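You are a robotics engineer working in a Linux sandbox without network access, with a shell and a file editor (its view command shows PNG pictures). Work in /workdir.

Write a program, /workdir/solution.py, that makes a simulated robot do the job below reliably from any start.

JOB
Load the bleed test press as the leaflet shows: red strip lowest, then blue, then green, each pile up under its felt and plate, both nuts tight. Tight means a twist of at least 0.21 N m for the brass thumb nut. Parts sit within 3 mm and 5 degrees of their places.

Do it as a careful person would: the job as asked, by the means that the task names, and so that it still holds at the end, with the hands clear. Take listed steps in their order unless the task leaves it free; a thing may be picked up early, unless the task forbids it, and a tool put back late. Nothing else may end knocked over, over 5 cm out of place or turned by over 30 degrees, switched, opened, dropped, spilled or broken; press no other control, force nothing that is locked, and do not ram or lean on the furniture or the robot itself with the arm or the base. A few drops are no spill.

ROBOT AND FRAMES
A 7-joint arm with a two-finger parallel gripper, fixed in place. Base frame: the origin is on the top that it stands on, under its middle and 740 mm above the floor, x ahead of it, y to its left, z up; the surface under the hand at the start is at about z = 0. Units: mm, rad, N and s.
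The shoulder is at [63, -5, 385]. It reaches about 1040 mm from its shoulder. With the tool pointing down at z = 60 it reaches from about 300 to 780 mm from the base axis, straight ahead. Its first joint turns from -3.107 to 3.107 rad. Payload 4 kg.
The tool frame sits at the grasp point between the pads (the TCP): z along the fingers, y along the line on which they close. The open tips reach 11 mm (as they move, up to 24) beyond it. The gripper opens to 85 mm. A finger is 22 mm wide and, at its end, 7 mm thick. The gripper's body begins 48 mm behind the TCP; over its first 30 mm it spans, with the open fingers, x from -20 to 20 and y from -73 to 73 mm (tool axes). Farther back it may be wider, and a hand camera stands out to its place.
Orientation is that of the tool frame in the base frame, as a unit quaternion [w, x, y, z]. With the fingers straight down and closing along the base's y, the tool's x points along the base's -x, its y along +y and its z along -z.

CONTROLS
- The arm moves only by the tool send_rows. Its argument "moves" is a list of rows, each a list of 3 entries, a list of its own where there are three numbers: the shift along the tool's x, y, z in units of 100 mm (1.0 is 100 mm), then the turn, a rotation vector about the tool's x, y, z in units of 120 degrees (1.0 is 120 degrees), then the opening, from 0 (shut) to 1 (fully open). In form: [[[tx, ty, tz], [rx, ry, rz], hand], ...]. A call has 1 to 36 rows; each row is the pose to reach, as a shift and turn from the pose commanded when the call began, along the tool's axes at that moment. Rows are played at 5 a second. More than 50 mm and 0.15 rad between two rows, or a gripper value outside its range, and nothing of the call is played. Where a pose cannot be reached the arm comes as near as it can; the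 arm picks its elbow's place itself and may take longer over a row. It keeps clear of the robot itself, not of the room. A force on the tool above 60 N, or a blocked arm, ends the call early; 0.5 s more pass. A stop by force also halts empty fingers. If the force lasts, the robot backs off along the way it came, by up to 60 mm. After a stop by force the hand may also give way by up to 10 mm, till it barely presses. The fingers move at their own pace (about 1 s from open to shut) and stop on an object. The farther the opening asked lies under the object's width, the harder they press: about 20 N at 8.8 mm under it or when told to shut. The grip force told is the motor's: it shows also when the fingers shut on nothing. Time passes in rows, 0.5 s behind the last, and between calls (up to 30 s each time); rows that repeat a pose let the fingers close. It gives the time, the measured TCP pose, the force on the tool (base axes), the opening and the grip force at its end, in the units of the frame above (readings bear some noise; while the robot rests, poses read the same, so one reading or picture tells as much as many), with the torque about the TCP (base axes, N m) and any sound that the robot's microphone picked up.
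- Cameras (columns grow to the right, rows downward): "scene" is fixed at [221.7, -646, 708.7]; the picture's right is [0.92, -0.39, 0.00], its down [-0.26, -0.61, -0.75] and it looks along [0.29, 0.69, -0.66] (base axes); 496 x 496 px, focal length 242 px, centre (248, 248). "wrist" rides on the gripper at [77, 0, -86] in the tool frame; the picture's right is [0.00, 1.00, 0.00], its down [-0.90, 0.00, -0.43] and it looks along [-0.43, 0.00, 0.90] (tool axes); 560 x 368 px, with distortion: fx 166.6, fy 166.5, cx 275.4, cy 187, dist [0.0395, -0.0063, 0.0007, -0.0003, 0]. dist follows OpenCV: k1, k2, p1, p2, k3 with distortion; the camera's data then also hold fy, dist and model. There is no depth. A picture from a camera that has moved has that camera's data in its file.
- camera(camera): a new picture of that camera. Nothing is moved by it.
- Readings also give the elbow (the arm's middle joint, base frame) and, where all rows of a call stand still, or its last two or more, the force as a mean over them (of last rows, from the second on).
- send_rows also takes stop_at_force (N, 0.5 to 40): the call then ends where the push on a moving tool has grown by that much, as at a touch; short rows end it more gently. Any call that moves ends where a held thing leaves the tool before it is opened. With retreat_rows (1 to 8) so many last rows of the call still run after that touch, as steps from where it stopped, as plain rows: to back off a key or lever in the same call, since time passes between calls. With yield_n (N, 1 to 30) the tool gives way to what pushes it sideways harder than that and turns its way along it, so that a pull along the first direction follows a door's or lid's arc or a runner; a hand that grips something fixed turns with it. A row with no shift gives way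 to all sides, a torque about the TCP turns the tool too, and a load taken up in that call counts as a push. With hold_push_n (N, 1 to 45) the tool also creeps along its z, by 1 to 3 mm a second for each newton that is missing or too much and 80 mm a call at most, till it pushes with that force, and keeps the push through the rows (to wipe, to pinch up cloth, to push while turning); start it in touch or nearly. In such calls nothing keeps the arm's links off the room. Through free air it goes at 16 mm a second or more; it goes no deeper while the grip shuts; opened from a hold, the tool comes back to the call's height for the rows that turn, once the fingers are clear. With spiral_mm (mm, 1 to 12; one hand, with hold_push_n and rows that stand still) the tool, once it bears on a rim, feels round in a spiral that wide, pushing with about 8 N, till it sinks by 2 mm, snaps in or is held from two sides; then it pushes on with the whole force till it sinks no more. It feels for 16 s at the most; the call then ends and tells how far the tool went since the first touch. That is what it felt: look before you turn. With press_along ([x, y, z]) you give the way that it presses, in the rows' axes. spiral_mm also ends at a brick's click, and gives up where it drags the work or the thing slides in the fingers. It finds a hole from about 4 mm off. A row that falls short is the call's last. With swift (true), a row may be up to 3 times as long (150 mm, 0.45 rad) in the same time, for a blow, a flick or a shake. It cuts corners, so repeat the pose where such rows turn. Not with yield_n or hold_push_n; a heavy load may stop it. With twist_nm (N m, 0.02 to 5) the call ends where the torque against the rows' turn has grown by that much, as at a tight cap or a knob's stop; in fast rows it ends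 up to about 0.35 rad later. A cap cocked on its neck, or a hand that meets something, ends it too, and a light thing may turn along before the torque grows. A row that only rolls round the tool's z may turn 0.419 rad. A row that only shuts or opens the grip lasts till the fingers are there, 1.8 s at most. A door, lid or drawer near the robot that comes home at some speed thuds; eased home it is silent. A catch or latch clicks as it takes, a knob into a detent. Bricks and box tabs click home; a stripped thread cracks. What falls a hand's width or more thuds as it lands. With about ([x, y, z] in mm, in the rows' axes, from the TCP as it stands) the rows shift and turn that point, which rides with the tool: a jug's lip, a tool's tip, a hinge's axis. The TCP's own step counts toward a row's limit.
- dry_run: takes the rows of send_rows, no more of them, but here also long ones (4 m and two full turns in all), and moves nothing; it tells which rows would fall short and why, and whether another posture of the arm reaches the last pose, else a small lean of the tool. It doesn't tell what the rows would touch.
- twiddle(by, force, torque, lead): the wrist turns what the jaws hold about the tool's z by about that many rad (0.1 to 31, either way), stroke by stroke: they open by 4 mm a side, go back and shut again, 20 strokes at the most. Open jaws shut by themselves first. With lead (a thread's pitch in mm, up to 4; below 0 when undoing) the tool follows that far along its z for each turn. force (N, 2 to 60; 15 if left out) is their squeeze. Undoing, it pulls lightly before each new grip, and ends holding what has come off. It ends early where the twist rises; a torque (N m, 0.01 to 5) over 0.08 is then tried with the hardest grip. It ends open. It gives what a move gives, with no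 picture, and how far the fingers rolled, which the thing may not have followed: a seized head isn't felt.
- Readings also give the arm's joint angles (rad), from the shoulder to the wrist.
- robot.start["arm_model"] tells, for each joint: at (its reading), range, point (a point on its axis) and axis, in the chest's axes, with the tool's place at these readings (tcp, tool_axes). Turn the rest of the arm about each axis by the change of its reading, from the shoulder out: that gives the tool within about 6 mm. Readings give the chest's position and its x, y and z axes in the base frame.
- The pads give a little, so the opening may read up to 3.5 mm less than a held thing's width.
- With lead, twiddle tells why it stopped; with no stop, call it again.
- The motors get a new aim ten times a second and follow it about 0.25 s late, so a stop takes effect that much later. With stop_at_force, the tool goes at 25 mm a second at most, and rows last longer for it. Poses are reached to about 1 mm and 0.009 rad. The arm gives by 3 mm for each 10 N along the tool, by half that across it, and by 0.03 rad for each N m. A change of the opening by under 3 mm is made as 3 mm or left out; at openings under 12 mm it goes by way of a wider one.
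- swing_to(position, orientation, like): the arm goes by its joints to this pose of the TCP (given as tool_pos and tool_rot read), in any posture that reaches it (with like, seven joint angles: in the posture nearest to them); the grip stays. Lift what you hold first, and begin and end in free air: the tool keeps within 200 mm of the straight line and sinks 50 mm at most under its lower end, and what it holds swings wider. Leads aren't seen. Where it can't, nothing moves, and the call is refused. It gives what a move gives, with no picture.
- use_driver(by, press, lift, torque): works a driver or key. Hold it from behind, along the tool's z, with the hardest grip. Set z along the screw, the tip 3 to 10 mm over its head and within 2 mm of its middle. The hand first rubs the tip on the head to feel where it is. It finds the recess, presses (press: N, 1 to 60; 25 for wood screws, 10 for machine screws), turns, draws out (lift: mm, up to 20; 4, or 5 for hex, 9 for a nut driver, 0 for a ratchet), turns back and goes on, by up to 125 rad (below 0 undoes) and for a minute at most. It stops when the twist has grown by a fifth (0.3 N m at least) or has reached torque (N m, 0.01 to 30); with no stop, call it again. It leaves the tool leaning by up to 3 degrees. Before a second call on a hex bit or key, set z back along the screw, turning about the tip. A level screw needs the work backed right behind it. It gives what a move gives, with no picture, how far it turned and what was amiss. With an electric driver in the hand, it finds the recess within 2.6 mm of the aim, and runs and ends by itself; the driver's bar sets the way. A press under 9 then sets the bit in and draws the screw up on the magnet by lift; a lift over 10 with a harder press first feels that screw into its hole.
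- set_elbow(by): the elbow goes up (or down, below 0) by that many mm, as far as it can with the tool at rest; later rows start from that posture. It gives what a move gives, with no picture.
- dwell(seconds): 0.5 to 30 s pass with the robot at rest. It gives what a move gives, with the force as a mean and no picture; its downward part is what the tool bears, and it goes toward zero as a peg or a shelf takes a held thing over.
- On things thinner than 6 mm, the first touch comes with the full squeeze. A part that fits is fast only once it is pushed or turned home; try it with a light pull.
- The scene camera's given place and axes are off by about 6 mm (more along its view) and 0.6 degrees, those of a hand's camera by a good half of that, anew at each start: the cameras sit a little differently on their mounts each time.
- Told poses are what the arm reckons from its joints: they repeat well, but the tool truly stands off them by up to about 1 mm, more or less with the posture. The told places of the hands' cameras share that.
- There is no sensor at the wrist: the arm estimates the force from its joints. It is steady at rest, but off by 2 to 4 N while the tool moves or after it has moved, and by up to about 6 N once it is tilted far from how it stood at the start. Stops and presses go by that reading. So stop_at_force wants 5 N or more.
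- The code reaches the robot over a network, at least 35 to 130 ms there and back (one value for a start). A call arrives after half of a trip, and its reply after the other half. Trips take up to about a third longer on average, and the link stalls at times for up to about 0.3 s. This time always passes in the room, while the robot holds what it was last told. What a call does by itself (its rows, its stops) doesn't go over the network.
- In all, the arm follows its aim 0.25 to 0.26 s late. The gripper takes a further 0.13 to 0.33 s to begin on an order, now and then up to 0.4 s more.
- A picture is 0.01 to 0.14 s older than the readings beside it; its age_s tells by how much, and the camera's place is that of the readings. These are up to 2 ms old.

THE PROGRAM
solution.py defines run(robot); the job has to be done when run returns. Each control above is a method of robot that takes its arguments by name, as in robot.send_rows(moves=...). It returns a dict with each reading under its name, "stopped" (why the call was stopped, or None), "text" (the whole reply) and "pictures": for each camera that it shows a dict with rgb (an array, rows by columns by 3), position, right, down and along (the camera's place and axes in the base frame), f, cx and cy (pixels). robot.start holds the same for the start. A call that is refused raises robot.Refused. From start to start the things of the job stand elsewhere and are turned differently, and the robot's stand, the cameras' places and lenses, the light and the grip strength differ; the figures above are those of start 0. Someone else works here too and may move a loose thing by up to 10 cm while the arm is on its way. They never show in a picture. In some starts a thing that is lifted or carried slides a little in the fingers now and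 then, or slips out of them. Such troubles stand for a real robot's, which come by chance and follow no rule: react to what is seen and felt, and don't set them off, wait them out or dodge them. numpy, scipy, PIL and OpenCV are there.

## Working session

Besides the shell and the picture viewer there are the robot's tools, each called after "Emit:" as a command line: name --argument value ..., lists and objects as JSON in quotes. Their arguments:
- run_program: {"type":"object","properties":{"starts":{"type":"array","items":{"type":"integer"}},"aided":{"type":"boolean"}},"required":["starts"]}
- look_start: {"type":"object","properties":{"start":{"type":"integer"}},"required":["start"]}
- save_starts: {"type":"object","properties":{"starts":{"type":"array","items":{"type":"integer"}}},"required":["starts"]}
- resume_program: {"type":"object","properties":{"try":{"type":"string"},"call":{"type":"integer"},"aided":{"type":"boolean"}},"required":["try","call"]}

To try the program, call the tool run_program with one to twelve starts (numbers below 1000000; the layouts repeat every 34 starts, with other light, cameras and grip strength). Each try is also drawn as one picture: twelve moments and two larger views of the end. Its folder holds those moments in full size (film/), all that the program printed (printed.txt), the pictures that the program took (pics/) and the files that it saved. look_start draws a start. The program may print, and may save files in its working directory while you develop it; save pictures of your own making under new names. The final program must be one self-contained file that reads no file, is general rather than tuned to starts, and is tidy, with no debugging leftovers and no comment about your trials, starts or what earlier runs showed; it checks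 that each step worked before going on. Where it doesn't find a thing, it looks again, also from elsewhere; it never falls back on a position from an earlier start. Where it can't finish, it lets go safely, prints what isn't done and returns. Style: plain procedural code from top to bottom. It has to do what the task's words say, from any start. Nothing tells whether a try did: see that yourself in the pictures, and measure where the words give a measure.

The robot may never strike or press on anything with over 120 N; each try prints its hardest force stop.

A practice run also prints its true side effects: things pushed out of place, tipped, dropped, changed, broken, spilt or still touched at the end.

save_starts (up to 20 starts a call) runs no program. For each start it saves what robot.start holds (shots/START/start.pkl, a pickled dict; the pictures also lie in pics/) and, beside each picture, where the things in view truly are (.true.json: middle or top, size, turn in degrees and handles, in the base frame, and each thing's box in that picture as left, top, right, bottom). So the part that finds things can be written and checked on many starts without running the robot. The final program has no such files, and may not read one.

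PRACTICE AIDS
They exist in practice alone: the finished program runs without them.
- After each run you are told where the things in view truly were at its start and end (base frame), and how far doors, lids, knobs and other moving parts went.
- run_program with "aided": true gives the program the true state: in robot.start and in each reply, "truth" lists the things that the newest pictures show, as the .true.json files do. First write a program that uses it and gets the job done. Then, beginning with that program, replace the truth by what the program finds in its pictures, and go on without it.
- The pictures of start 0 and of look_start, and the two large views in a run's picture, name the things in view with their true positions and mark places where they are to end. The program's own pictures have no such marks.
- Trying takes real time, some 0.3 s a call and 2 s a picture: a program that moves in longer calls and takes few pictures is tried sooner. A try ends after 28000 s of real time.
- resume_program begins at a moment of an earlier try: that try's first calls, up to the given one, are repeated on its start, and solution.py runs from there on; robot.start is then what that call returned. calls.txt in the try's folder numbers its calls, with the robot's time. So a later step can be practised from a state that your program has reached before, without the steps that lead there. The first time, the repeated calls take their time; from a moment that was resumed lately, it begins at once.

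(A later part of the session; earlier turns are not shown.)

```bash
cd /workdir && ls && wc -l src/*.py && cat build.sh && cat src/a_head.py src/b_arm.py
```

```text
build.sh
d0.npy
dev.py
devlib.py
eyes.pkl
kin0.py
lay.py
m1.py
m2.py
mont.py
pics
runs
shots
solution.py
src
src_v1
start0
sv.py
t1.py
t2.py
t3.py
t4.py
t5.py
t6.py
t7.py
tab.py
tplan.py
tr.py
vis0.py
   86 src/a_head.py
  146 src/b_arm.py
   79 src/c_move.py
  139 src/d_see.py
  164 src/d_tfit.py
   71 src/e_plan.py
  341 src/f_steps.py
   69 src/z_debug.py
 1095 total
#!/bin/bash
cd /workdir; if [ "$1" = final ]; then cat src/[a-y]_*.py > solution.py; else cat src/[a-z]_*.py > solution.py; fi; python3 -c "import ast;ast.parse(open('/workdir/solution.py').read())"; wc -l solution.py
"""Load the bleed test press: strip, felt and plate three times, then the bar, then both nuts.

Lengths are in mm and angles in rad. A pose is a 4 x 4 matrix in the base frame. The frame of a
part lies in the middle of its underside, with x along its length and z up.
"""
from types import SimpleNamespace as Record

import cv2
import numpy as np
from scipy.ndimage import gaussian_filter1d, map_coordinates
from scipy.optimize import least_squares
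from scipy.spatial.transform import Rotation

# size: outer measures; width: what the jaws hold; tip: height of the finger tips over the underside;
# rest: height of the underside where the thing is laid out; holes: radius of its holes.
STRIP = dict(size=(90, 40, 11), width=40, tip=2.0, rest=17, holes=0)
KINDS = {
    "red strip": Record(**STRIP),
    "blue strip": Record(**STRIP),
    "green strip": Record(**STRIP),
    "felt": Record(size=(90, 40, 4), width=40, tip=-0.5, rest=17, holes=0),
    "plate": Record(size=(140, 56, 5), width=56, tip=-3.5, rest=17, holes=4.6),
    "bar": Record(size=(144, 44, 10), width=14, tip=12.0, rest=0, holes=5.0),
    "nut": Record(size=(28, 28, 16), width=28, tip=7.0, rest=0, holes=4.3),
    "press": Record(size=(158, 83.4, 18), rest=0, holes=0),
}
STACK = ["red strip", "felt", "plate", "blue strip", "felt", "plate", "green strip", "felt", "plate", "bar"]
POST_X, POST_TOP = 58.0, 110.0
THREAD, PITCH = 7.0, 1.25  # a nut drops on its post till it is THREAD over the bar
STROKE, SNUG, TIGHT = 2.9, 0.15, 0.26
TRAVEL_Z = 130.0
LEAFLET_LEAN = np.radians(25)
PRESS_MARK = (94.6, 44.2)  # the rectangle drawn on the press
FINGER = (10.5, -10.5, 43.0, 50.0, 10.0)  # an open finger's front, rear, inner and outer side and tip
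DEGREES = np.array([1, 1, 1] + [np.pi / 180] * 3)

job = Record()


# ---------------------------------------------------------------- poses

def shift(x=0.0, y=0.0, z=0.0):
    pose = np.eye(4)
    pose[:3, 3] = x, y, z
    return pose


def turn(x=0.0, y=0.0, z=0.0):
    pose = np.eye(4)
    pose[:3, :3] = Rotation.from_rotvec([x, y, z]).as_matrix()
    return pose


def nudge(sixes):
    """The pose for a shift and a turn vector, or the poses for rows of them."""
    poses = np.zeros(np.shape(sixes)[:-1] + (4, 4))
    poses[..., :3, :3] = Rotation.from_rotvec(sixes[..., 3:]).as_matrix()
    poses[..., :3, 3], poses[..., 3, 3] = sixes[..., :3], 1
    return poses


def six_of(pose):
    return np.r_[pose[:3, 3], Rotation.from_matrix(pose[:3, :3]).as_rotvec()]


def carry(pose, points):
    return points @ np.swapaxes(pose[..., :3, :3], -1, -2) + pose[..., None, :3, 3]


def yaw_of(pose):
    return np.arctan2(pose[..., 1, 0], pose[..., 0, 0])


def wrap(angle, period=2 * np.pi):
    return (angle + period / 2) % period - period / 2


def apart(a, b):
    return np.hypot(*(a[:2, 3] - b[:2, 3]))


inv = np.linalg.inv
DOWN = turn(x=np.pi)
HALF_TURN = turn(z=np.pi)


# ---------------------------------------------------------------- the arm and the room

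def read_arm_model(start):
    model = start["arm_model"]
    chest = shift(*start["chest position"])
    chest[:3, :3] = np.transpose(start["chest axes"])
    tool = shift(*model["tcp"])
    tool[:3, :3] = Rotation.from_matrix(np.transpose(model["tool_axes"])).as_matrix()
    axes = np.array(model["axis"]) @ chest[:3, :3].T
    return Record(at=np.array(model["at"]), limits=np.array(model["range"]), tool=chest @ tool,
                  points=carry(chest, np.array(model["point"])), axes=axes / np.linalg.norm(axes, axis=1)[:, None])


def forward(joints):
    """Tool poses, joint points and joint axes for rows of joint angles."""
    arm = job.arm
    pose = np.tile(np.eye(4), (len(joints), 1, 1))
    points, axes = [], []
    for point, axis, angle in zip(arm.points, arm.axes, (joints - arm.at).T):
        points.append(pose[:, :3, :3] @ point + pose[:, :3, 3])
        axes.append(pose[:, :3, :3] @ axis)
        link = np.tile(np.eye(4), (len(joints), 1, 1))
        link[:, :3, :3] = Rotation.from_rotvec(angle[:, None] * axis).as_matrix()
        link[:, :3, 3] = point - link[:, :3, :3] @ point
        pose = pose @ link
    return pose @ arm.tool, np.stack(points, 1), np.stack(axes, 1)


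def inverse(poses, joints=None):
    """Joint angles for tool poses, and which are safely in reach.

    They follow on from the given angles; with none given, the elbow is up and the wrist untwisted.
    """
    low, high = (job.arm.limits + np.outer([0.1, 0.1, 0.1, 0.0, 0.1, 0.1, 0.2], [1, -1])).T
    low[3], high[3] = 0.3, high[3] - 0.05
    pull, steps = np.zeros(7), 10
    if joints is None:
        wrist = poses[:, :3, 3] - 310 * poses[:, :3, 2] - job.arm.points[0]
        joints = np.tile([0.0, 0.6, 0.0, 1.7, 0.0, 0.7, 0.0], (len(poses), 1))
        joints[:, 0] = np.arctan2(wrist[:, 1], wrist[:, 0])
        joints[:, 6] = wrap(yaw_of(poses) - joints[:, 0])
        pull[[2, 4]], steps = (0.5, 0.15), 22
    for step in range(steps):
        joints = np.clip(joints, low, high)
        tool, points, axes = forward(joints)
        error = np.c_[(poses[:, :3, 3] - tool[:, :3, 3]) / 300,
                      Rotation.from_matrix(poses[:, :3, :3] @ np.swapaxes(tool[:, :3, :3], 1, 2)).as_rotvec()]
        gain = np.concatenate([np.cross(axes, tool[:, None, :3, 3] - points) / 300, axes], 2)
        drift = -pull * joints * (step < 14)
        error -= np.einsum("nij,ni->nj", gain, drift)
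        damped = np.swapaxes(gain, 1, 2) @ gain + 0.003 * np.eye(6)
        change = drift + (gain @ np.linalg.solve(damped, error[..., None]))[..., 0]
        joints = joints + np.clip(change, -0.4, 0.4)
    return joints, np.linalg.norm(error, axis=1) < 0.003


def tip_reach(opening):
    """How far the finger tips stand out beyond the TCP."""
    return np.interp(opening, [0, 12.5, 28.5, 40.6, 56.6, 68.2, 85], [24.1, 24.4, 23.8, 22.5, 19.7, 16.8, 10.9])


def hand_balls(opening):
    """The hand as balls (x, y, z, radius) in the tool frame."""
    tip, half = tip_reach(opening), opening / 2
    side = [(x, half + 3.5, tip - back, 4) for x in (-7, 0, 7) for back in (4, 13, 22, 31)]
    side += [(0, half + 14, tip - 48, 16), (0, half + 25, tip - 55, 14), (0, half / 2 + 43, -55, 16),
             (0, 57, -70, 17), (0, 20, -68, 20), (-46, 10, -100, 20), (58, 25, -175, 25)]
    middle = [(0, 0, -68, 20), (84, 0, -101, 24), (55, 0, -115, 20), (0, 0, -112, 41), (0, 0, -155, 47),
              (0, 0, -205, 47), (0, 0, -255, 47)]
    return np.vstack([side, np.array(side) * [1, -1, 1, 1], middle])


def load_balls(kind, hold):
    """A held part as balls in the tool frame."""
    length, width, _ = KINDS[kind].size
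    rim = [(x * (length / 2 - 3), y * (width / 2 - 3), 3) for x in np.linspace(-1, 1, 9) for y in (-1, 0, 1)]
    return np.c_[carry(hold, np.array(rim)), np.full(len(rim), 3.0)]


def block(pose, length, width, low, high):
    return pose @ shift(z=(low + high) / 2), np.array([length, width, high - low]) / 2


def fixed_blocks():
    """The robot's stand and the leaflet."""
    blocks = [block(shift(20, 46), 206, 348, 68, 102), block(shift(60), 90, 90, 100, 430),
              block(shift(-47, 167), 60, 60, 100, 1500)]
    blocks += [block(turn(z=k * np.pi / 6), 212, 58, 0, 70) for k in range(6)]
    if job.leaflet is not None:
        blocks.append(block(job.leaflet @ turn(x=-LEAFLET_LEAN) @ shift(y=60), 460, 130, 0, 305))
    return blocks


def press_blocks():
    """The press with what lies in it."""
    posts = [block(job.press @ shift(x), 9, 9, 0, POST_TOP) for x in (-POST_X, POST_X)]
    nuts = [block(job.press @ shift(x), 28, 28, 0, POST_TOP + 2) for x in job.nutted]
    rib = [block(job.press, 58, 14, 0, job.level + 16)] if job.stacked == len(STACK) else []
    return [block(job.press, 160, 85, 0, 8), block(job.press, 144, 56, 0, job.level - 12)] + posts + nuts + rib


def loose_blocks(but):
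    """The parts that still lie about, and the boards on which they were laid out."""
    others = [part for part in job.parts if part is not but]
    tops = [KINDS[part.kind].size[2] + 16 * (part.kind == "bar") for part in others]
    return job.boards + [block(part.pose, *KINDS[part.kind].size[:2], 0, top) for part, top in zip(others, tops)]


def gaps(centres, radii, blocks):
    """For each row of balls, the least distance to the blocks."""
    least = np.full(len(centres), np.inf)
    for pose, half in blocks:
        out = np.abs(carry(inv(pose), centres)) - half
        distance = np.linalg.norm(np.maximum(out, 0), axis=-1) + np.minimum(out.max(-1), 0)
        least = np.minimum(least, (distance - radii).min(-1))
    return least


def clearance(joints, balls, blocks):
    """For each posture, the least distance of the arm, the hand and its load from the room."""
    tool, points, _ = forward(joints)
    links = [points[:, a] + part * (points[:, b] - points[:, a])
             for a, b, parts in ((1, 3, (0.4, 0.6, 0.8)), (3, 5, (0, 0.25, 0.5, 0.75, 1))) for part in parts]
    return np.minimum(gaps(np.stack(links, 1), 48, blocks), gaps(carry(tool, balls[:, :3]), balls[:, 3], blocks))


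def rate_paths(paths, *pairs):
    """A cost for each path of tool poses (infinite where it can't be taken) and the posture at its start.

    Each pair gives balls in the tool frame and the blocks of which they have to keep clear.
    """
    paths = np.array(paths)
    first, able = inverse(paths[:, 0])
    joints, least, strain = first, np.full(len(paths), np.inf), np.zeros(len(paths))
    for k in range(paths.shape[1]):
        following, reached = inverse(paths[:, k], joints)
        able &= reached
        between = np.linspace(joints, following, 4)[1:, able].reshape(-1, 7)
        for balls, blocks in pairs if able.any() else ():
            least[able] = np.minimum(least[able], clearance(between, balls, blocks).reshape(3, -1).min(0))
        joints = following
        strain = np.maximum(strain, np.abs(joints[:, [2, 4, 6]]) ** 2 @ [3.0, 1.0, 1.0]
                            + 40 * np.maximum(0.6 - joints[:, 3], 0) + 60 * np.maximum(joints[:, 3] - 2.4, 0))
    return np.where(able & (least > 1.5), strain + 1.5 * np.maximum(12 - least, 0), np.inf), first
```

```bash
cd /workdir && cat src/c_move.py src/d_see.py
```

```text
# ---------------------------------------------------------------- moving

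def note(reply):
    """Keep the readings of a reply; tell whether its call ran to the end."""
    job.tool = shift(*reply["tool_pos"])
    job.tool[:3, :3] = Rotation.from_quat(np.roll(reply["tool_rot"], -1)).as_matrix()
    job.joints = np.array(reply["joint angles"])
    job.opening = reply["opening"]
    return not reply["stopped"]


def play(sixes, **options):
    rows = [[list(six[:3] / 100), list(six[3:] / np.radians(120)), job.jaws / 85] for six in sixes]
    return note(job.robot.send_rows(moves=rows, **options))


def set_jaws(opening):
    job.jaws = min(opening, 85)
    play(np.zeros((3, 6)))


def move(*poses, step=30, **options):
    """Go in straight lines through tool poses; tell whether the last was reached."""
    sixes = [np.zeros(6)]
    for pose in poses:
        six = six_of(inv(job.tool) @ pose)
        change = six - sixes[-1]
        count = max(np.linalg.norm(change[:3]) / step, np.linalg.norm(change[3:]) / 0.1, 1)
        sixes += list(np.linspace(sixes[-1], six, int(np.ceil(count)) + 1)[1:])
    if len(sixes) > 37:
        return move(*poses, step=1.3 * step, **options)
    return play(sixes[1:], **options) and np.linalg.norm(job.tool[:3, 3] - poses[-1][:3, 3]) < 5


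def settle(pose, within=0.3):
    """Work off what the arm has fallen short of a pose."""
    for _ in range(4):
        error = six_of(inv(job.tool) @ pose)
        if apart(job.tool, pose) + 30 * np.linalg.norm(error[3:]) < within + 0.1 and abs(error[2]) < 0.7:
            return
        move(pose)


def rise(height=TRAVEL_Z + 25):
    if job.tool[2, 3] < height:
        move(shift(z=height - job.tool[2, 3]) @ job.tool)


def travel(pose, joints=None, load=np.zeros((0, 4))):
    """Swing through free air to a tool pose, by way of a higher one where the direct swing comes too near to something."""
    if joints is None:
        (joints,), (able,) = inverse(pose[None])
        if not able:
            return False
    balls = np.vstack([hand_balls(job.opening), load])
    blocks = fixed_blocks() + [block(shift(), 4000, 4000, 0, 70)] + (press_blocks() if job.press is not None else [])
    halfway = (job.joints + joints) / 2
    vias = np.repeat(forward(halfway[None])[0], 6, 0)
    middle = (job.tool[:3, 3] + pose[:3, 3]) / 2
    inward = [*(job.centre[:2] - middle[:2]), 0]
    vias[:, :3, 3] = [middle + np.multiply(part, inward) + [0, 0, up] for up in (20, 90, 180) for part in (0, 0.6)]
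    routes = [[]] + [[(via, posture)] for via, posture, able in zip(vias, *inverse(vias, np.tile(halfway, (6, 1)))) if able]
    enough = min(20, clearance(np.array([job.joints, joints]), balls, blocks).min() - 2)

    def room(route):
        postures = np.array([job.joints] + [posture for _, posture in route] + [joints])
        return min(enough, clearance(np.linspace(postures[:-1], postures[1:], 24).reshape(-1, 7), balls, blocks).min())

    for target, posture in max(routes, key=room) + [(pose, joints)]:
        quaternion = np.roll(Rotation.from_matrix(target[:3, :3]).as_quat(), 1)
        try:
            done = note(job.robot.swing_to(position=list(target[:3, 3]), orientation=list(quaternion), like=list(posture)))
        except job.robot.Refused:
            done = move(target)
        if not done:
            return False
    return np.linalg.norm(job.tool[:3, 3] - pose[:3, 3]) < 8


# ---------------------------------------------------------------- pictures

def seat_of(picture):
    pose = shift(*picture["position"])
    pose[:3, :3] = Rotation.from_matrix(np.c_[picture["right"], picture["down"], picture["along"]]).as_matrix()
    return pose


def as_view(picture, on_hand):
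    """A picture with its camera, its colours scaled to the table's. The hand's camera goes by the tool's pose."""
    rgb = picture["rgb"][..., :3].astype(np.float32)
    light = rgb.sum(-1)
    rgb /= np.median(rgb[light >= np.median(light)], axis=0)
    return Record(rgb=rgb, on_hand=on_hand, pose=job.tool if on_hand else seat_of(picture),
                  opening=job.opening if on_hand else None, centre=np.array([picture["cx"], picture["cy"]]),
                  focal=np.array([picture["f"], picture.get("fy", picture["f"])]), dist=picture.get("dist", np.zeros(5)))


def look(camera="wrist"):
    reply = job.robot.camera(camera=camera)
    note(reply)
    return as_view(reply["pictures"][camera], camera == "wrist")


def camera_pose(view):
    return view.pose @ job.eye if view.on_hand else view.pose


def project(view, points):
    local = carry(inv(camera_pose(view)), points)
    x, y = np.moveaxis(np.clip(local[..., :2] / np.maximum(local[..., 2:], 1e-3), -2.5, 2.5), -1, 0)
    k1, k2, p1, p2, k3 = view.dist
    r2 = x * x + y * y
    gain = 1 + r2 * (k1 + r2 * (k2 + r2 * k3))
    bent = [x * gain + 2 * p1 * x * y + p2 * (r2 + 2 * x * x), y * gain + p1 * (r2 + 2 * y * y) + 2 * p2 * x * y]
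    return np.stack(bent, -1) * view.focal + view.centre


def in_sight(view, points, blocks=()):
    """Which points the picture shows, with neither the fingers nor the blocks in front."""
    pixels = project(view, points)
    seen = np.all((pixels > 4) & (pixels < np.array(view.rgb.shape[1::-1]) - 5), -1)
    if view.opening is not None:
        tip, half = tip_reach(view.opening), min(view.opening / 2, 28)
        front, left, right, palm = project(view, carry(view.pose, np.array(
            [(14, 0, tip), (-11, 1 - half, tip), (-11, half - 1, tip), (20, 0, -45)])))
        across, down = np.moveaxis(pixels, -1, 0)
        seen &= (down < front[1]) | (down < palm[1]) & (across > left[0]) & (across < right[0])
    for pose, half in blocks:
        start = carry(inv(pose), camera_pose(view)[None, :3, 3])
        way = carry(inv(pose), points) - start + 1e-9
        one, other = (-half - start) / way, (half - start) / way
        seen &= np.maximum(np.minimum(one, other).max(-1), 0) > np.minimum(np.maximum(one, other).min(-1), 1)
    return seen


def sample(image, pixels):
    pixels = pixels.astype(np.float32)
    return cv2.remap(image, pixels[..., 0], pixels[..., 1], cv2.INTER_LINEAR, borderMode=cv2.BORDER_REPLICATE)


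def ramp(value, low, high):
    return np.clip((value - low) / (high - low), 0, 1)


def likeness(kind, rgb):
    """How well colours suit a kind of thing, from 0 to 1."""
    light = rgb.mean(-1)
    red, green, blue = np.moveaxis(rgb / (3 * light[..., None] + 0.1), -1, 0)
    if kind == "red strip":
        return ramp(red - np.maximum(green, blue), 0.04, 0.14)
    if kind == "green strip":
        return ramp(green - np.maximum(red, blue), 0.015, 0.06)
    if kind in ("blue strip", "bar"):
        return ramp(blue - np.maximum(red, green), 0.04, 0.09)
    if kind == "nut":
        return ramp(np.minimum(red, green) - blue, 0.04, 0.11)
    if kind == "plate":
        return ramp(green - red, 0.012, 0.026) * ramp(blue - green, 0.06, 0.04) * ramp(light, 0.4, 0.55)
    if kind == "fingers":
        return ramp(light, 0.8, 0.5)
    return ramp(light, 0.55, 0.8) * ramp(np.abs(green - red), 0.03, 0.018) * ramp(np.abs(blue - red), 0.08, 0.05)


# ---------------------------------------------------------------- finding things roughly

def from_above(views, kind, centre, span, height, blocks):
    """Maps, in 2 mm cells of a level plane, of the likeness to a kind and of the direction of edges."""
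    steps = np.arange(-span, span + 1, 2.0)
    points = np.stack(np.broadcast_arrays(centre[0] + steps, centre[1] + steps[:, None], height), -1)
    total, weight = 0, 1e-3
    for view in views:
        rgb = sample(view.rgb, project(view, points))
        seen = in_sight(view, points[::3, ::3], blocks).astype(np.float32)
        seen = cv2.resize(seen, rgb.shape[:2]) / np.sum((points - camera_pose(view)[:3, 3]) ** 2, -1) * 1e6
        dx, dy = (cv2.Sobel(rgb, -1, *order) / 8 for order in ((1, 0), (0, 1)))
        xx, yy, xy = (cv2.GaussianBlur((a * b).sum(-1), (0, 0), 0.8) for a, b in ((dx, dx), (dy, dy), (dx, dy)))
        energy = xx + yy + 0.001
        total = total + seen * np.array([likeness(kind, rgb), (xx - yy) / energy, 2 * xy / energy])
        weight = weight + seen
    return points, (total / weight).astype(np.float32)


def match(maps, kind, yaw):
    """How well a thing at this yaw suits each cell: its colour inside, none of it around, and edges on its outline."""
    length, width, _ = KINDS[kind].size
    steps = np.arange(-(length // 4 + 12), length // 4 + 13) * 2.0
    u = np.abs(steps * np.cos(yaw) + steps[:, None] * np.sin(yaw))
    v = np.abs(steps[:, None] * np.cos(yaw) - steps * np.sin(yaw))
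    out = np.hypot(u, v) - length / 2 if kind == "nut" else np.maximum(u - length / 2, v - width / 2)
    inside, around = out < -1, (out > 1) & (out < 8)
    colour = inside / inside.sum() - around / around.sum() * (kind != "press")
    colour = cv2.filter2D(maps[0], -1, colour)
    if kind == "nut":
        return colour
    outline = 0
    for a, b in [(length, width)] + [PRESS_MARK] * (kind == "press"):
        outline = outline + 1.5 * ramp(np.abs(u - a / 2), 3, 0) * (v < b / 2) - ramp(np.abs(v - b / 2), 3, 0) * (u < a / 2)
    edges = cv2.filter2D(np.cos(2 * yaw) * maps[1] + np.sin(2 * yaw) * maps[2], -1, outline / np.abs(outline).sum())
    return edges * (0.5 + 0.5 * colour) if kind == "press" else colour * (0.6 + 0.4 * edges)


def spot(views, kind, centre, span, underside, blocks=(), count=1):
    """The best places for a kind of thing around a centre, as (score, pose)."""
    length, width, height = KINDS[kind].size
    points, maps = from_above(views, kind, centre, span + length // 2 + 10, underside + height, blocks)
    yaws = [0.0] if kind == "nut" else np.radians(np.arange(0, 180, 4))
    scores = np.array([match(maps, kind, yaw) for yaw in yaws])
    best = np.where(np.linalg.norm(points[..., :2] - centre[:2], axis=-1) <= span, scores.max(0), -1)
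    found = []
    for _ in range(count):
        cell = np.unravel_index(np.argmax(best), best.shape)
        pose = shift(*points[cell][:2], underside) @ turn(z=yaws[np.argmax(scores[:, cell[0], cell[1]])])
        found.append((best[cell], pose))
        local = np.abs(carry(inv(pose), points))
        best[(local[..., 0] < 0.9 * length) & (local[..., 1] < 0.9 * width)] = -1
    return found
```

```bash
cd /workdir && cat src/d_tfit.py src/e_plan.py
```

```text
# ---------------------------------------------------------------- measuring things closely
# An outline is a table of points and their directions; it runs clockwise round a thing, seen from above.

def line(start, end, count, margin=0.08):
    way = np.subtract(end, start)
    return np.array([np.r_[start + part * way, way / np.linalg.norm(way)] for part in np.linspace(margin, 1 - margin, count)])


def rectangle(length, width, z):
    corners = [(x * length / 2, y * width / 2, z) for x, y in ((-1, 1), (1, 1), (1, -1), (-1, -1), (-1, 1))]
    return np.vstack([line(start, end, count) for start, end, count in zip(corners, corners[1:], (12, 8, 12, 8))])


def circle(x, radius, z, count, sense=1):
    angles = np.arange(count) * 2 * np.pi / count
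    return np.array([(x + radius * c, radius * s, z, sense * s, -sense * c, 0) for c, s in zip(np.cos(angles), np.sin(angles))])


def finger_outline():
    """The edges of the fully open finger tips, in the tool frame."""
    front, rear, inner, outer, tip = FINGER
    corners = [(rear, inner, tip - 32), (rear, inner, tip), (front, inner, tip), (front, outer, tip), (front, outer, tip - 10)]
    one = np.vstack([line(start, end, count, 0.25) for start, end, count in zip(corners, corners[1:], (6, 5, 6, 3))])
    return np.vstack([one, one * [1, -1, 1, -1, 1, -1]])


def outline(kind, camera):
    """A thing's edges as seen from a point of its frame, and how many at the end of the table are drawn lines."""
    if kind == "fingers":
        return finger_outline(), 0
    spec = KINDS[kind]
    length, width, height = spec.size
    if kind == "nut":
        return np.vstack([circle(0, length / 2, height, 24), circle(0, spec.holes, height, 10, -1)]), 0
    inset = 1.3 * ("strip" in kind)
    rows = rectangle(length - 2 * inset, width - 2 * inset, height - inset / 2)
    if kind == "press":
        return (rows, 0) if job.stacked else (np.vstack([rows, rectangle(*PRESS_MARK, height)]), len(rows))
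    facing = np.cross(rows[:, 3:], camera - rows[:, :3])[:, 2] > 0
    rows[facing] = rectangle(length - inset, width - inset, 0)[facing]
    return np.vstack([rows] + [circle(x, spec.holes, height, 10, -1) for x in (-POST_X, POST_X) if spec.holes]), 0


def edges_in(view, kind, pose, blocks):
    """The points of a thing's outline that a view shows, with their outward normals in the picture."""
    rows, drawn = outline(kind, (inv(pose) @ camera_pose(view))[:3, 3])
    points = carry(pose, rows[:, :3])
    seen = in_sight(view, points, blocks)
    along = project(view, carry(pose, rows[:, :3] + 0.1 * rows[:, 3:])) - project(view, points)
    across = along[:, ::-1] * [1, -1] / (np.linalg.norm(along, axis=1)[:, None] + 1e-9)
    return Record(view=view, kind=kind, points=rows[seen, :3], across=across[seen], ends=np.abs(rows[seen, 4]) > 0.7,
                  drawn=(np.arange(len(rows)) >= len(rows) - drawn)[seen])


def seek_edges(edges, pose, reach):
    """Near each point of an outline, note the pixel of the clearest edge, best one at which the thing's colour ends."""
    pixels, across = project(edges.view, carry(pose, edges.points)), edges.across
    offsets = np.arange(-reach - 2.5, reach + 2.6, 0.25)
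    normal = pixels[:, None] + offsets[:, None] * across[:, None]
    profile = np.mean([sample(edges.view.rgb, normal + k * (across[:, ::-1] * [1, -1])[:, None]) for k in (-1.5, -0.5, 0.5, 1.5)], 0)
    step = 4 * np.linalg.norm(gaussian_filter1d(profile, 2.4, axis=1, order=1), axis=-1)
    ridge = 16 * gaussian_filter1d(profile.mean(-1), 3, axis=1, order=2)
    strength = np.where(edges.drawn[:, None], ridge, step)
    alike = likeness(edges.kind, profile)
    ending = np.maximum(alike[:, 2:-18] - alike[:, 18:-2], 0) * (edges.kind != "press")
    before, at, after = strength[:, 9:-11], strength[:, 10:-10], strength[:, 11:-9]
    peaks = (at >= before) & (at >= after) & (at > 0.012)
    best = np.arange(len(at)), np.argmax(peaks * np.sqrt(np.abs(at)) * (0.4 + ending), 1)
    between = 0.125 * (before - after)[best] / np.minimum((before - 2 * at + after)[best], -1e-9)
    edges.found = peaks[best]
    edges.pixels = pixels + ((offsets[10:-10][best[1]] + between) * edges.found)[:, None] * across


def misfit(edges, pose):
    off = np.sum((project(edges.view, carry(pose, edges.points)) - edges.pixels) * edges.across, 1)
    return np.where(edges.found, off, 2.0)


def fit(views, kind, pose, slack, blocks=(), reaches=(3, 2, 1.5), fingers=None):
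    """Fit a thing's outline to the edges in the views.

    slack is how far each of its three shifts and three turns (degrees) may be off. With a view of the fingers,
    the hand camera's seat is fitted as well. share is the part of the ends, or of the sides, that lies on edges.
    """
    scale = np.r_[slack, np.array([4, 4, 6, 0.3, 0.3, 0.3]) * (fingers is not None)] * np.tile(DEGREES, 2)
    free, values, eye = scale > 0, np.zeros(12), job.eye
    for reach in reaches:
        outlines = [edges_in(view, kind, pose @ nudge(values[:6]), blocks) for view in views]
        outlines = [edges for edges in outlines if len(edges.points)]
        for edges in outlines:
            seek_edges(edges, pose @ nudge(values[:6]), reach)
        if sum(edges.found.sum() for edges in outlines) < 8:
            return Record(pose=pose, share=0.0)
        hand = [] if fingers is None else [edges_in(fingers, "fingers", np.eye(4), ())] * 4
        for edges in hand:
            seek_edges(edges, np.eye(4), reach)

        def errors(guess):
            values[free] = guess * scale[free]
            job.eye = eye @ nudge(values[6:])
            now = pose @ nudge(values[:6])
            return np.concatenate([misfit(edges, now) for edges in outlines] + [misfit(edges, np.eye(4)) for edges in hand])

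        def cost(guess):
            error = errors(guess) / 0.4
            return np.r_[np.sign(error) * np.sqrt(np.log1p(error ** 2)), guess]

        error = errors(least_squares(cost, values[free] / scale[free]).x)
    ends = np.concatenate([edges.ends for edges in outlines])
    close = np.abs(error[:len(ends)]) < 0.8
    return Record(pose=pose @ nudge(values[:6]), share=min(close[group].sum() / max(group.sum(), 4) for group in (ends, ~ends)))


def best_outline(views, kind, pose, spread, blocks=()):
    """Of many poses spread about a given one, close in on that whose outline lies best on the views' edges."""
    outlines = [edges for edges in (edges_in(view, kind, pose, blocks) for view in views) if len(edges.points)]
    if not outlines:
        return pose
    random = np.random.default_rng(0)
    sixes = random.normal(size=(3000, 6)) * spread * DEGREES
    for blur in (1.6, 1.4, 1.2, 1.0, 0.8, 0.8):
        poses, score = pose @ nudge(sixes), 0
        for edges in outlines:
            soft = cv2.GaussianBlur(edges.view.rgb, (0, 0), blur)
            alike = cv2.GaussianBlur(likeness(kind, edges.view.rgb), (0, 0), blur)
            pixels, step = project(edges.view, carry(poses, edges.points)), blur * edges.across
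            slope = np.linalg.norm(sample(soft, pixels + step / 2) - sample(soft, pixels - step / 2), axis=-1)
            ending = sample(alike, pixels - step) - sample(alike, pixels + step)
            score = score + (slope / (slope + 0.04) + 0.8 * ending) @ (1.0 + 0.5 * edges.ends)
        best = sixes[np.argsort(-score)[:25]]
        scatter = random.normal(size=(800, 25)) @ (best - best.mean(0)) / 8
        sixes = np.vstack([best, np.repeat(best, 32, 0) + scatter])
    return pose @ nudge(best[0])


def colour_share(views, kind, pose):
    """How much of a thing's top has its colour."""
    length, width, height = KINDS[kind].size
    points = carry(pose, np.vstack([rectangle(part * length, part * width, height)[:, :3] for part in (0.45, 0.65)]))
    alike = np.concatenate([likeness(kind, sample(view.rgb, project(view, points)[None])[0])[in_sight(view, points)] for view in views])
    return alike.sum() / max(len(alike), 10)


def find_leaflet(views):
    """The foot of the leaflet: it leans back beside the press, in the plane on which the views agree."""
    along = np.arange(-400, 401, 8.0)
    sheet = np.stack(np.broadcast_arrays(along, 0, np.arange(40, 270, 8.0)[:, None]), -1)
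    details = [np.tanh(12 * (cv2.GaussianBlur(view.rgb[..., 1], (0, 0), 1.5) - cv2.GaussianBlur(view.rgb[..., 1], (0, 0), 5)))
               for view in views]

    def agreement(foot):
        points = carry(foot @ turn(x=-LEAFLET_LEAN), sheet)
        shown = np.array([sample(detail, project(view, points)) * in_sight(view, points) for view, detail in zip(views, details)])
        return np.convolve((shown.sum(0) ** 2 - (shown ** 2).sum(0)).sum(0), np.ones(53), "same")

    feet = [job.press @ turn(z=side) @ shift(y=y) @ turn(z=np.radians(yaw))
            for side in (0, np.pi) for y in range(130, 331, 10) for yaw in range(-16, 17, 4)]
    foot = max(feet, key=lambda foot: agreement(foot).max())
    feet = [foot @ shift(y=y) @ turn(z=np.radians(yaw)) for y in range(-9, 10, 3) for yaw in range(-3, 4)]
    foot = max(feet, key=lambda foot: agreement(foot).max())
    profile = agreement(foot)
    return foot @ shift(along[profile > 0.97 * profile.max()].mean())


# ---------------------------------------------------------------- planning a part's way

def grasp_on(kind, lean, along=0.0, underside=17.0):
    """The tool's pose in the frame of a part that it holds."""
    spec = KINDS[kind]
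    tip = max(spec.tip, 0.8 - underside) + 10 * abs(np.sin(lean))
    return shift(along, 0, tip) @ turn(y=lean) @ DOWN @ shift(z=-tip_reach(spec.width))


def facings(kind):
    """The turns that leave a part the same."""
    count = 12 if kind == "nut" else 2
    return [turn(z=2 * np.pi * k / count) for k in range(count)]


def pick_path(pose, grasp, sidestep):
    """From the height of travel down to a part, with a step along it where something overhangs."""
    rise = TRAVEL_Z - pose[2, 3]
    return [shift(z=z) @ pose @ shift(x) @ grasp for x, z in ((sidestep, rise), (sidestep, 36), (0, 20), (0, 0))]


def away_from_leaflet():
    """The side of the press, as a sign along its y, that is free."""
    return -np.sign((inv(job.press) @ job.leaflet)[1, 3])


def place_path(pose, grasp):
    """From beside the press, where the camera sees both it and the held part, to the part's place."""
    above = shift(z=TRAVEL_Z - pose[2, 3]) @ pose @ grasp
    return [shift(*100 * away_from_leaflet() * job.press[:3, 1]) @ above, above, pose @ grasp]


def plan_place(kind, place, grasp):
    paths = [place_path(place @ facing, grasp) for facing in facings(kind)]
    costs, joints = rate_paths(paths, (hand_balls(KINDS[kind].width + 10), fixed_blocks() + press_blocks()))
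    best = np.argmin(costs)
    return Record(cost=costs[best], path=paths[best], joints=joints[best], pose=place @ facings(kind)[best])


def plan_pick(part, grasp):
    spec = KINDS[part.kind]
    options = [(facing, sidestep) for facing in facings(part.kind) for sidestep in (0, 20, -20, 40, -40, 70, -70)]
    paths = [pick_path(part.pose @ facing, grasp, sidestep) for facing, sidestep in options]
    blocks = fixed_blocks() + press_blocks()
    costs, joints = rate_paths(paths, (hand_balls(spec.width + 16), blocks + loose_blocks(part)),
                               (load_balls(part.kind, inv(grasp)), blocks))
    costs += [abs(sidestep) / 20 for _, sidestep in options]
    best = np.argmin(costs)
    return Record(cost=costs[best], path=paths[best], joints=joints[best], facing=options[best][0],
                  sidestep=options[best][1])


def plan_move(parts, place):
    """The easiest of the parts and the way to hold it, leaning the hand no more than the arm needs."""
    kind = parts[0].kind
    alongs = {"plate": (0, 15, -15, 30, -30), "bar": (0,), "nut": (0,)}.get(kind, (0, 12, -12))
    holds = sorted((0.6 * abs(lean) + 0.4 * abs(along), lean, along) for lean in range(-44, 45, 4) for along in alongs)
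    best = Record(cost=np.inf)
    for effort, lean, along in holds:
        if effort > best.cost - 3:
            break
        for part in parts:
            grasp = grasp_on(kind, np.radians(lean), along, part.pose[2, 3])
            pick = plan_pick(part, grasp)
            if effort + pick.cost < best.cost:
                cost = effort + pick.cost + plan_place(kind, place, grasp).cost
                if cost < best.cost:
                    best = Record(cost=cost, part=part, grasp=grasp, pick=pick)
    return best if best.cost < np.inf else None
```

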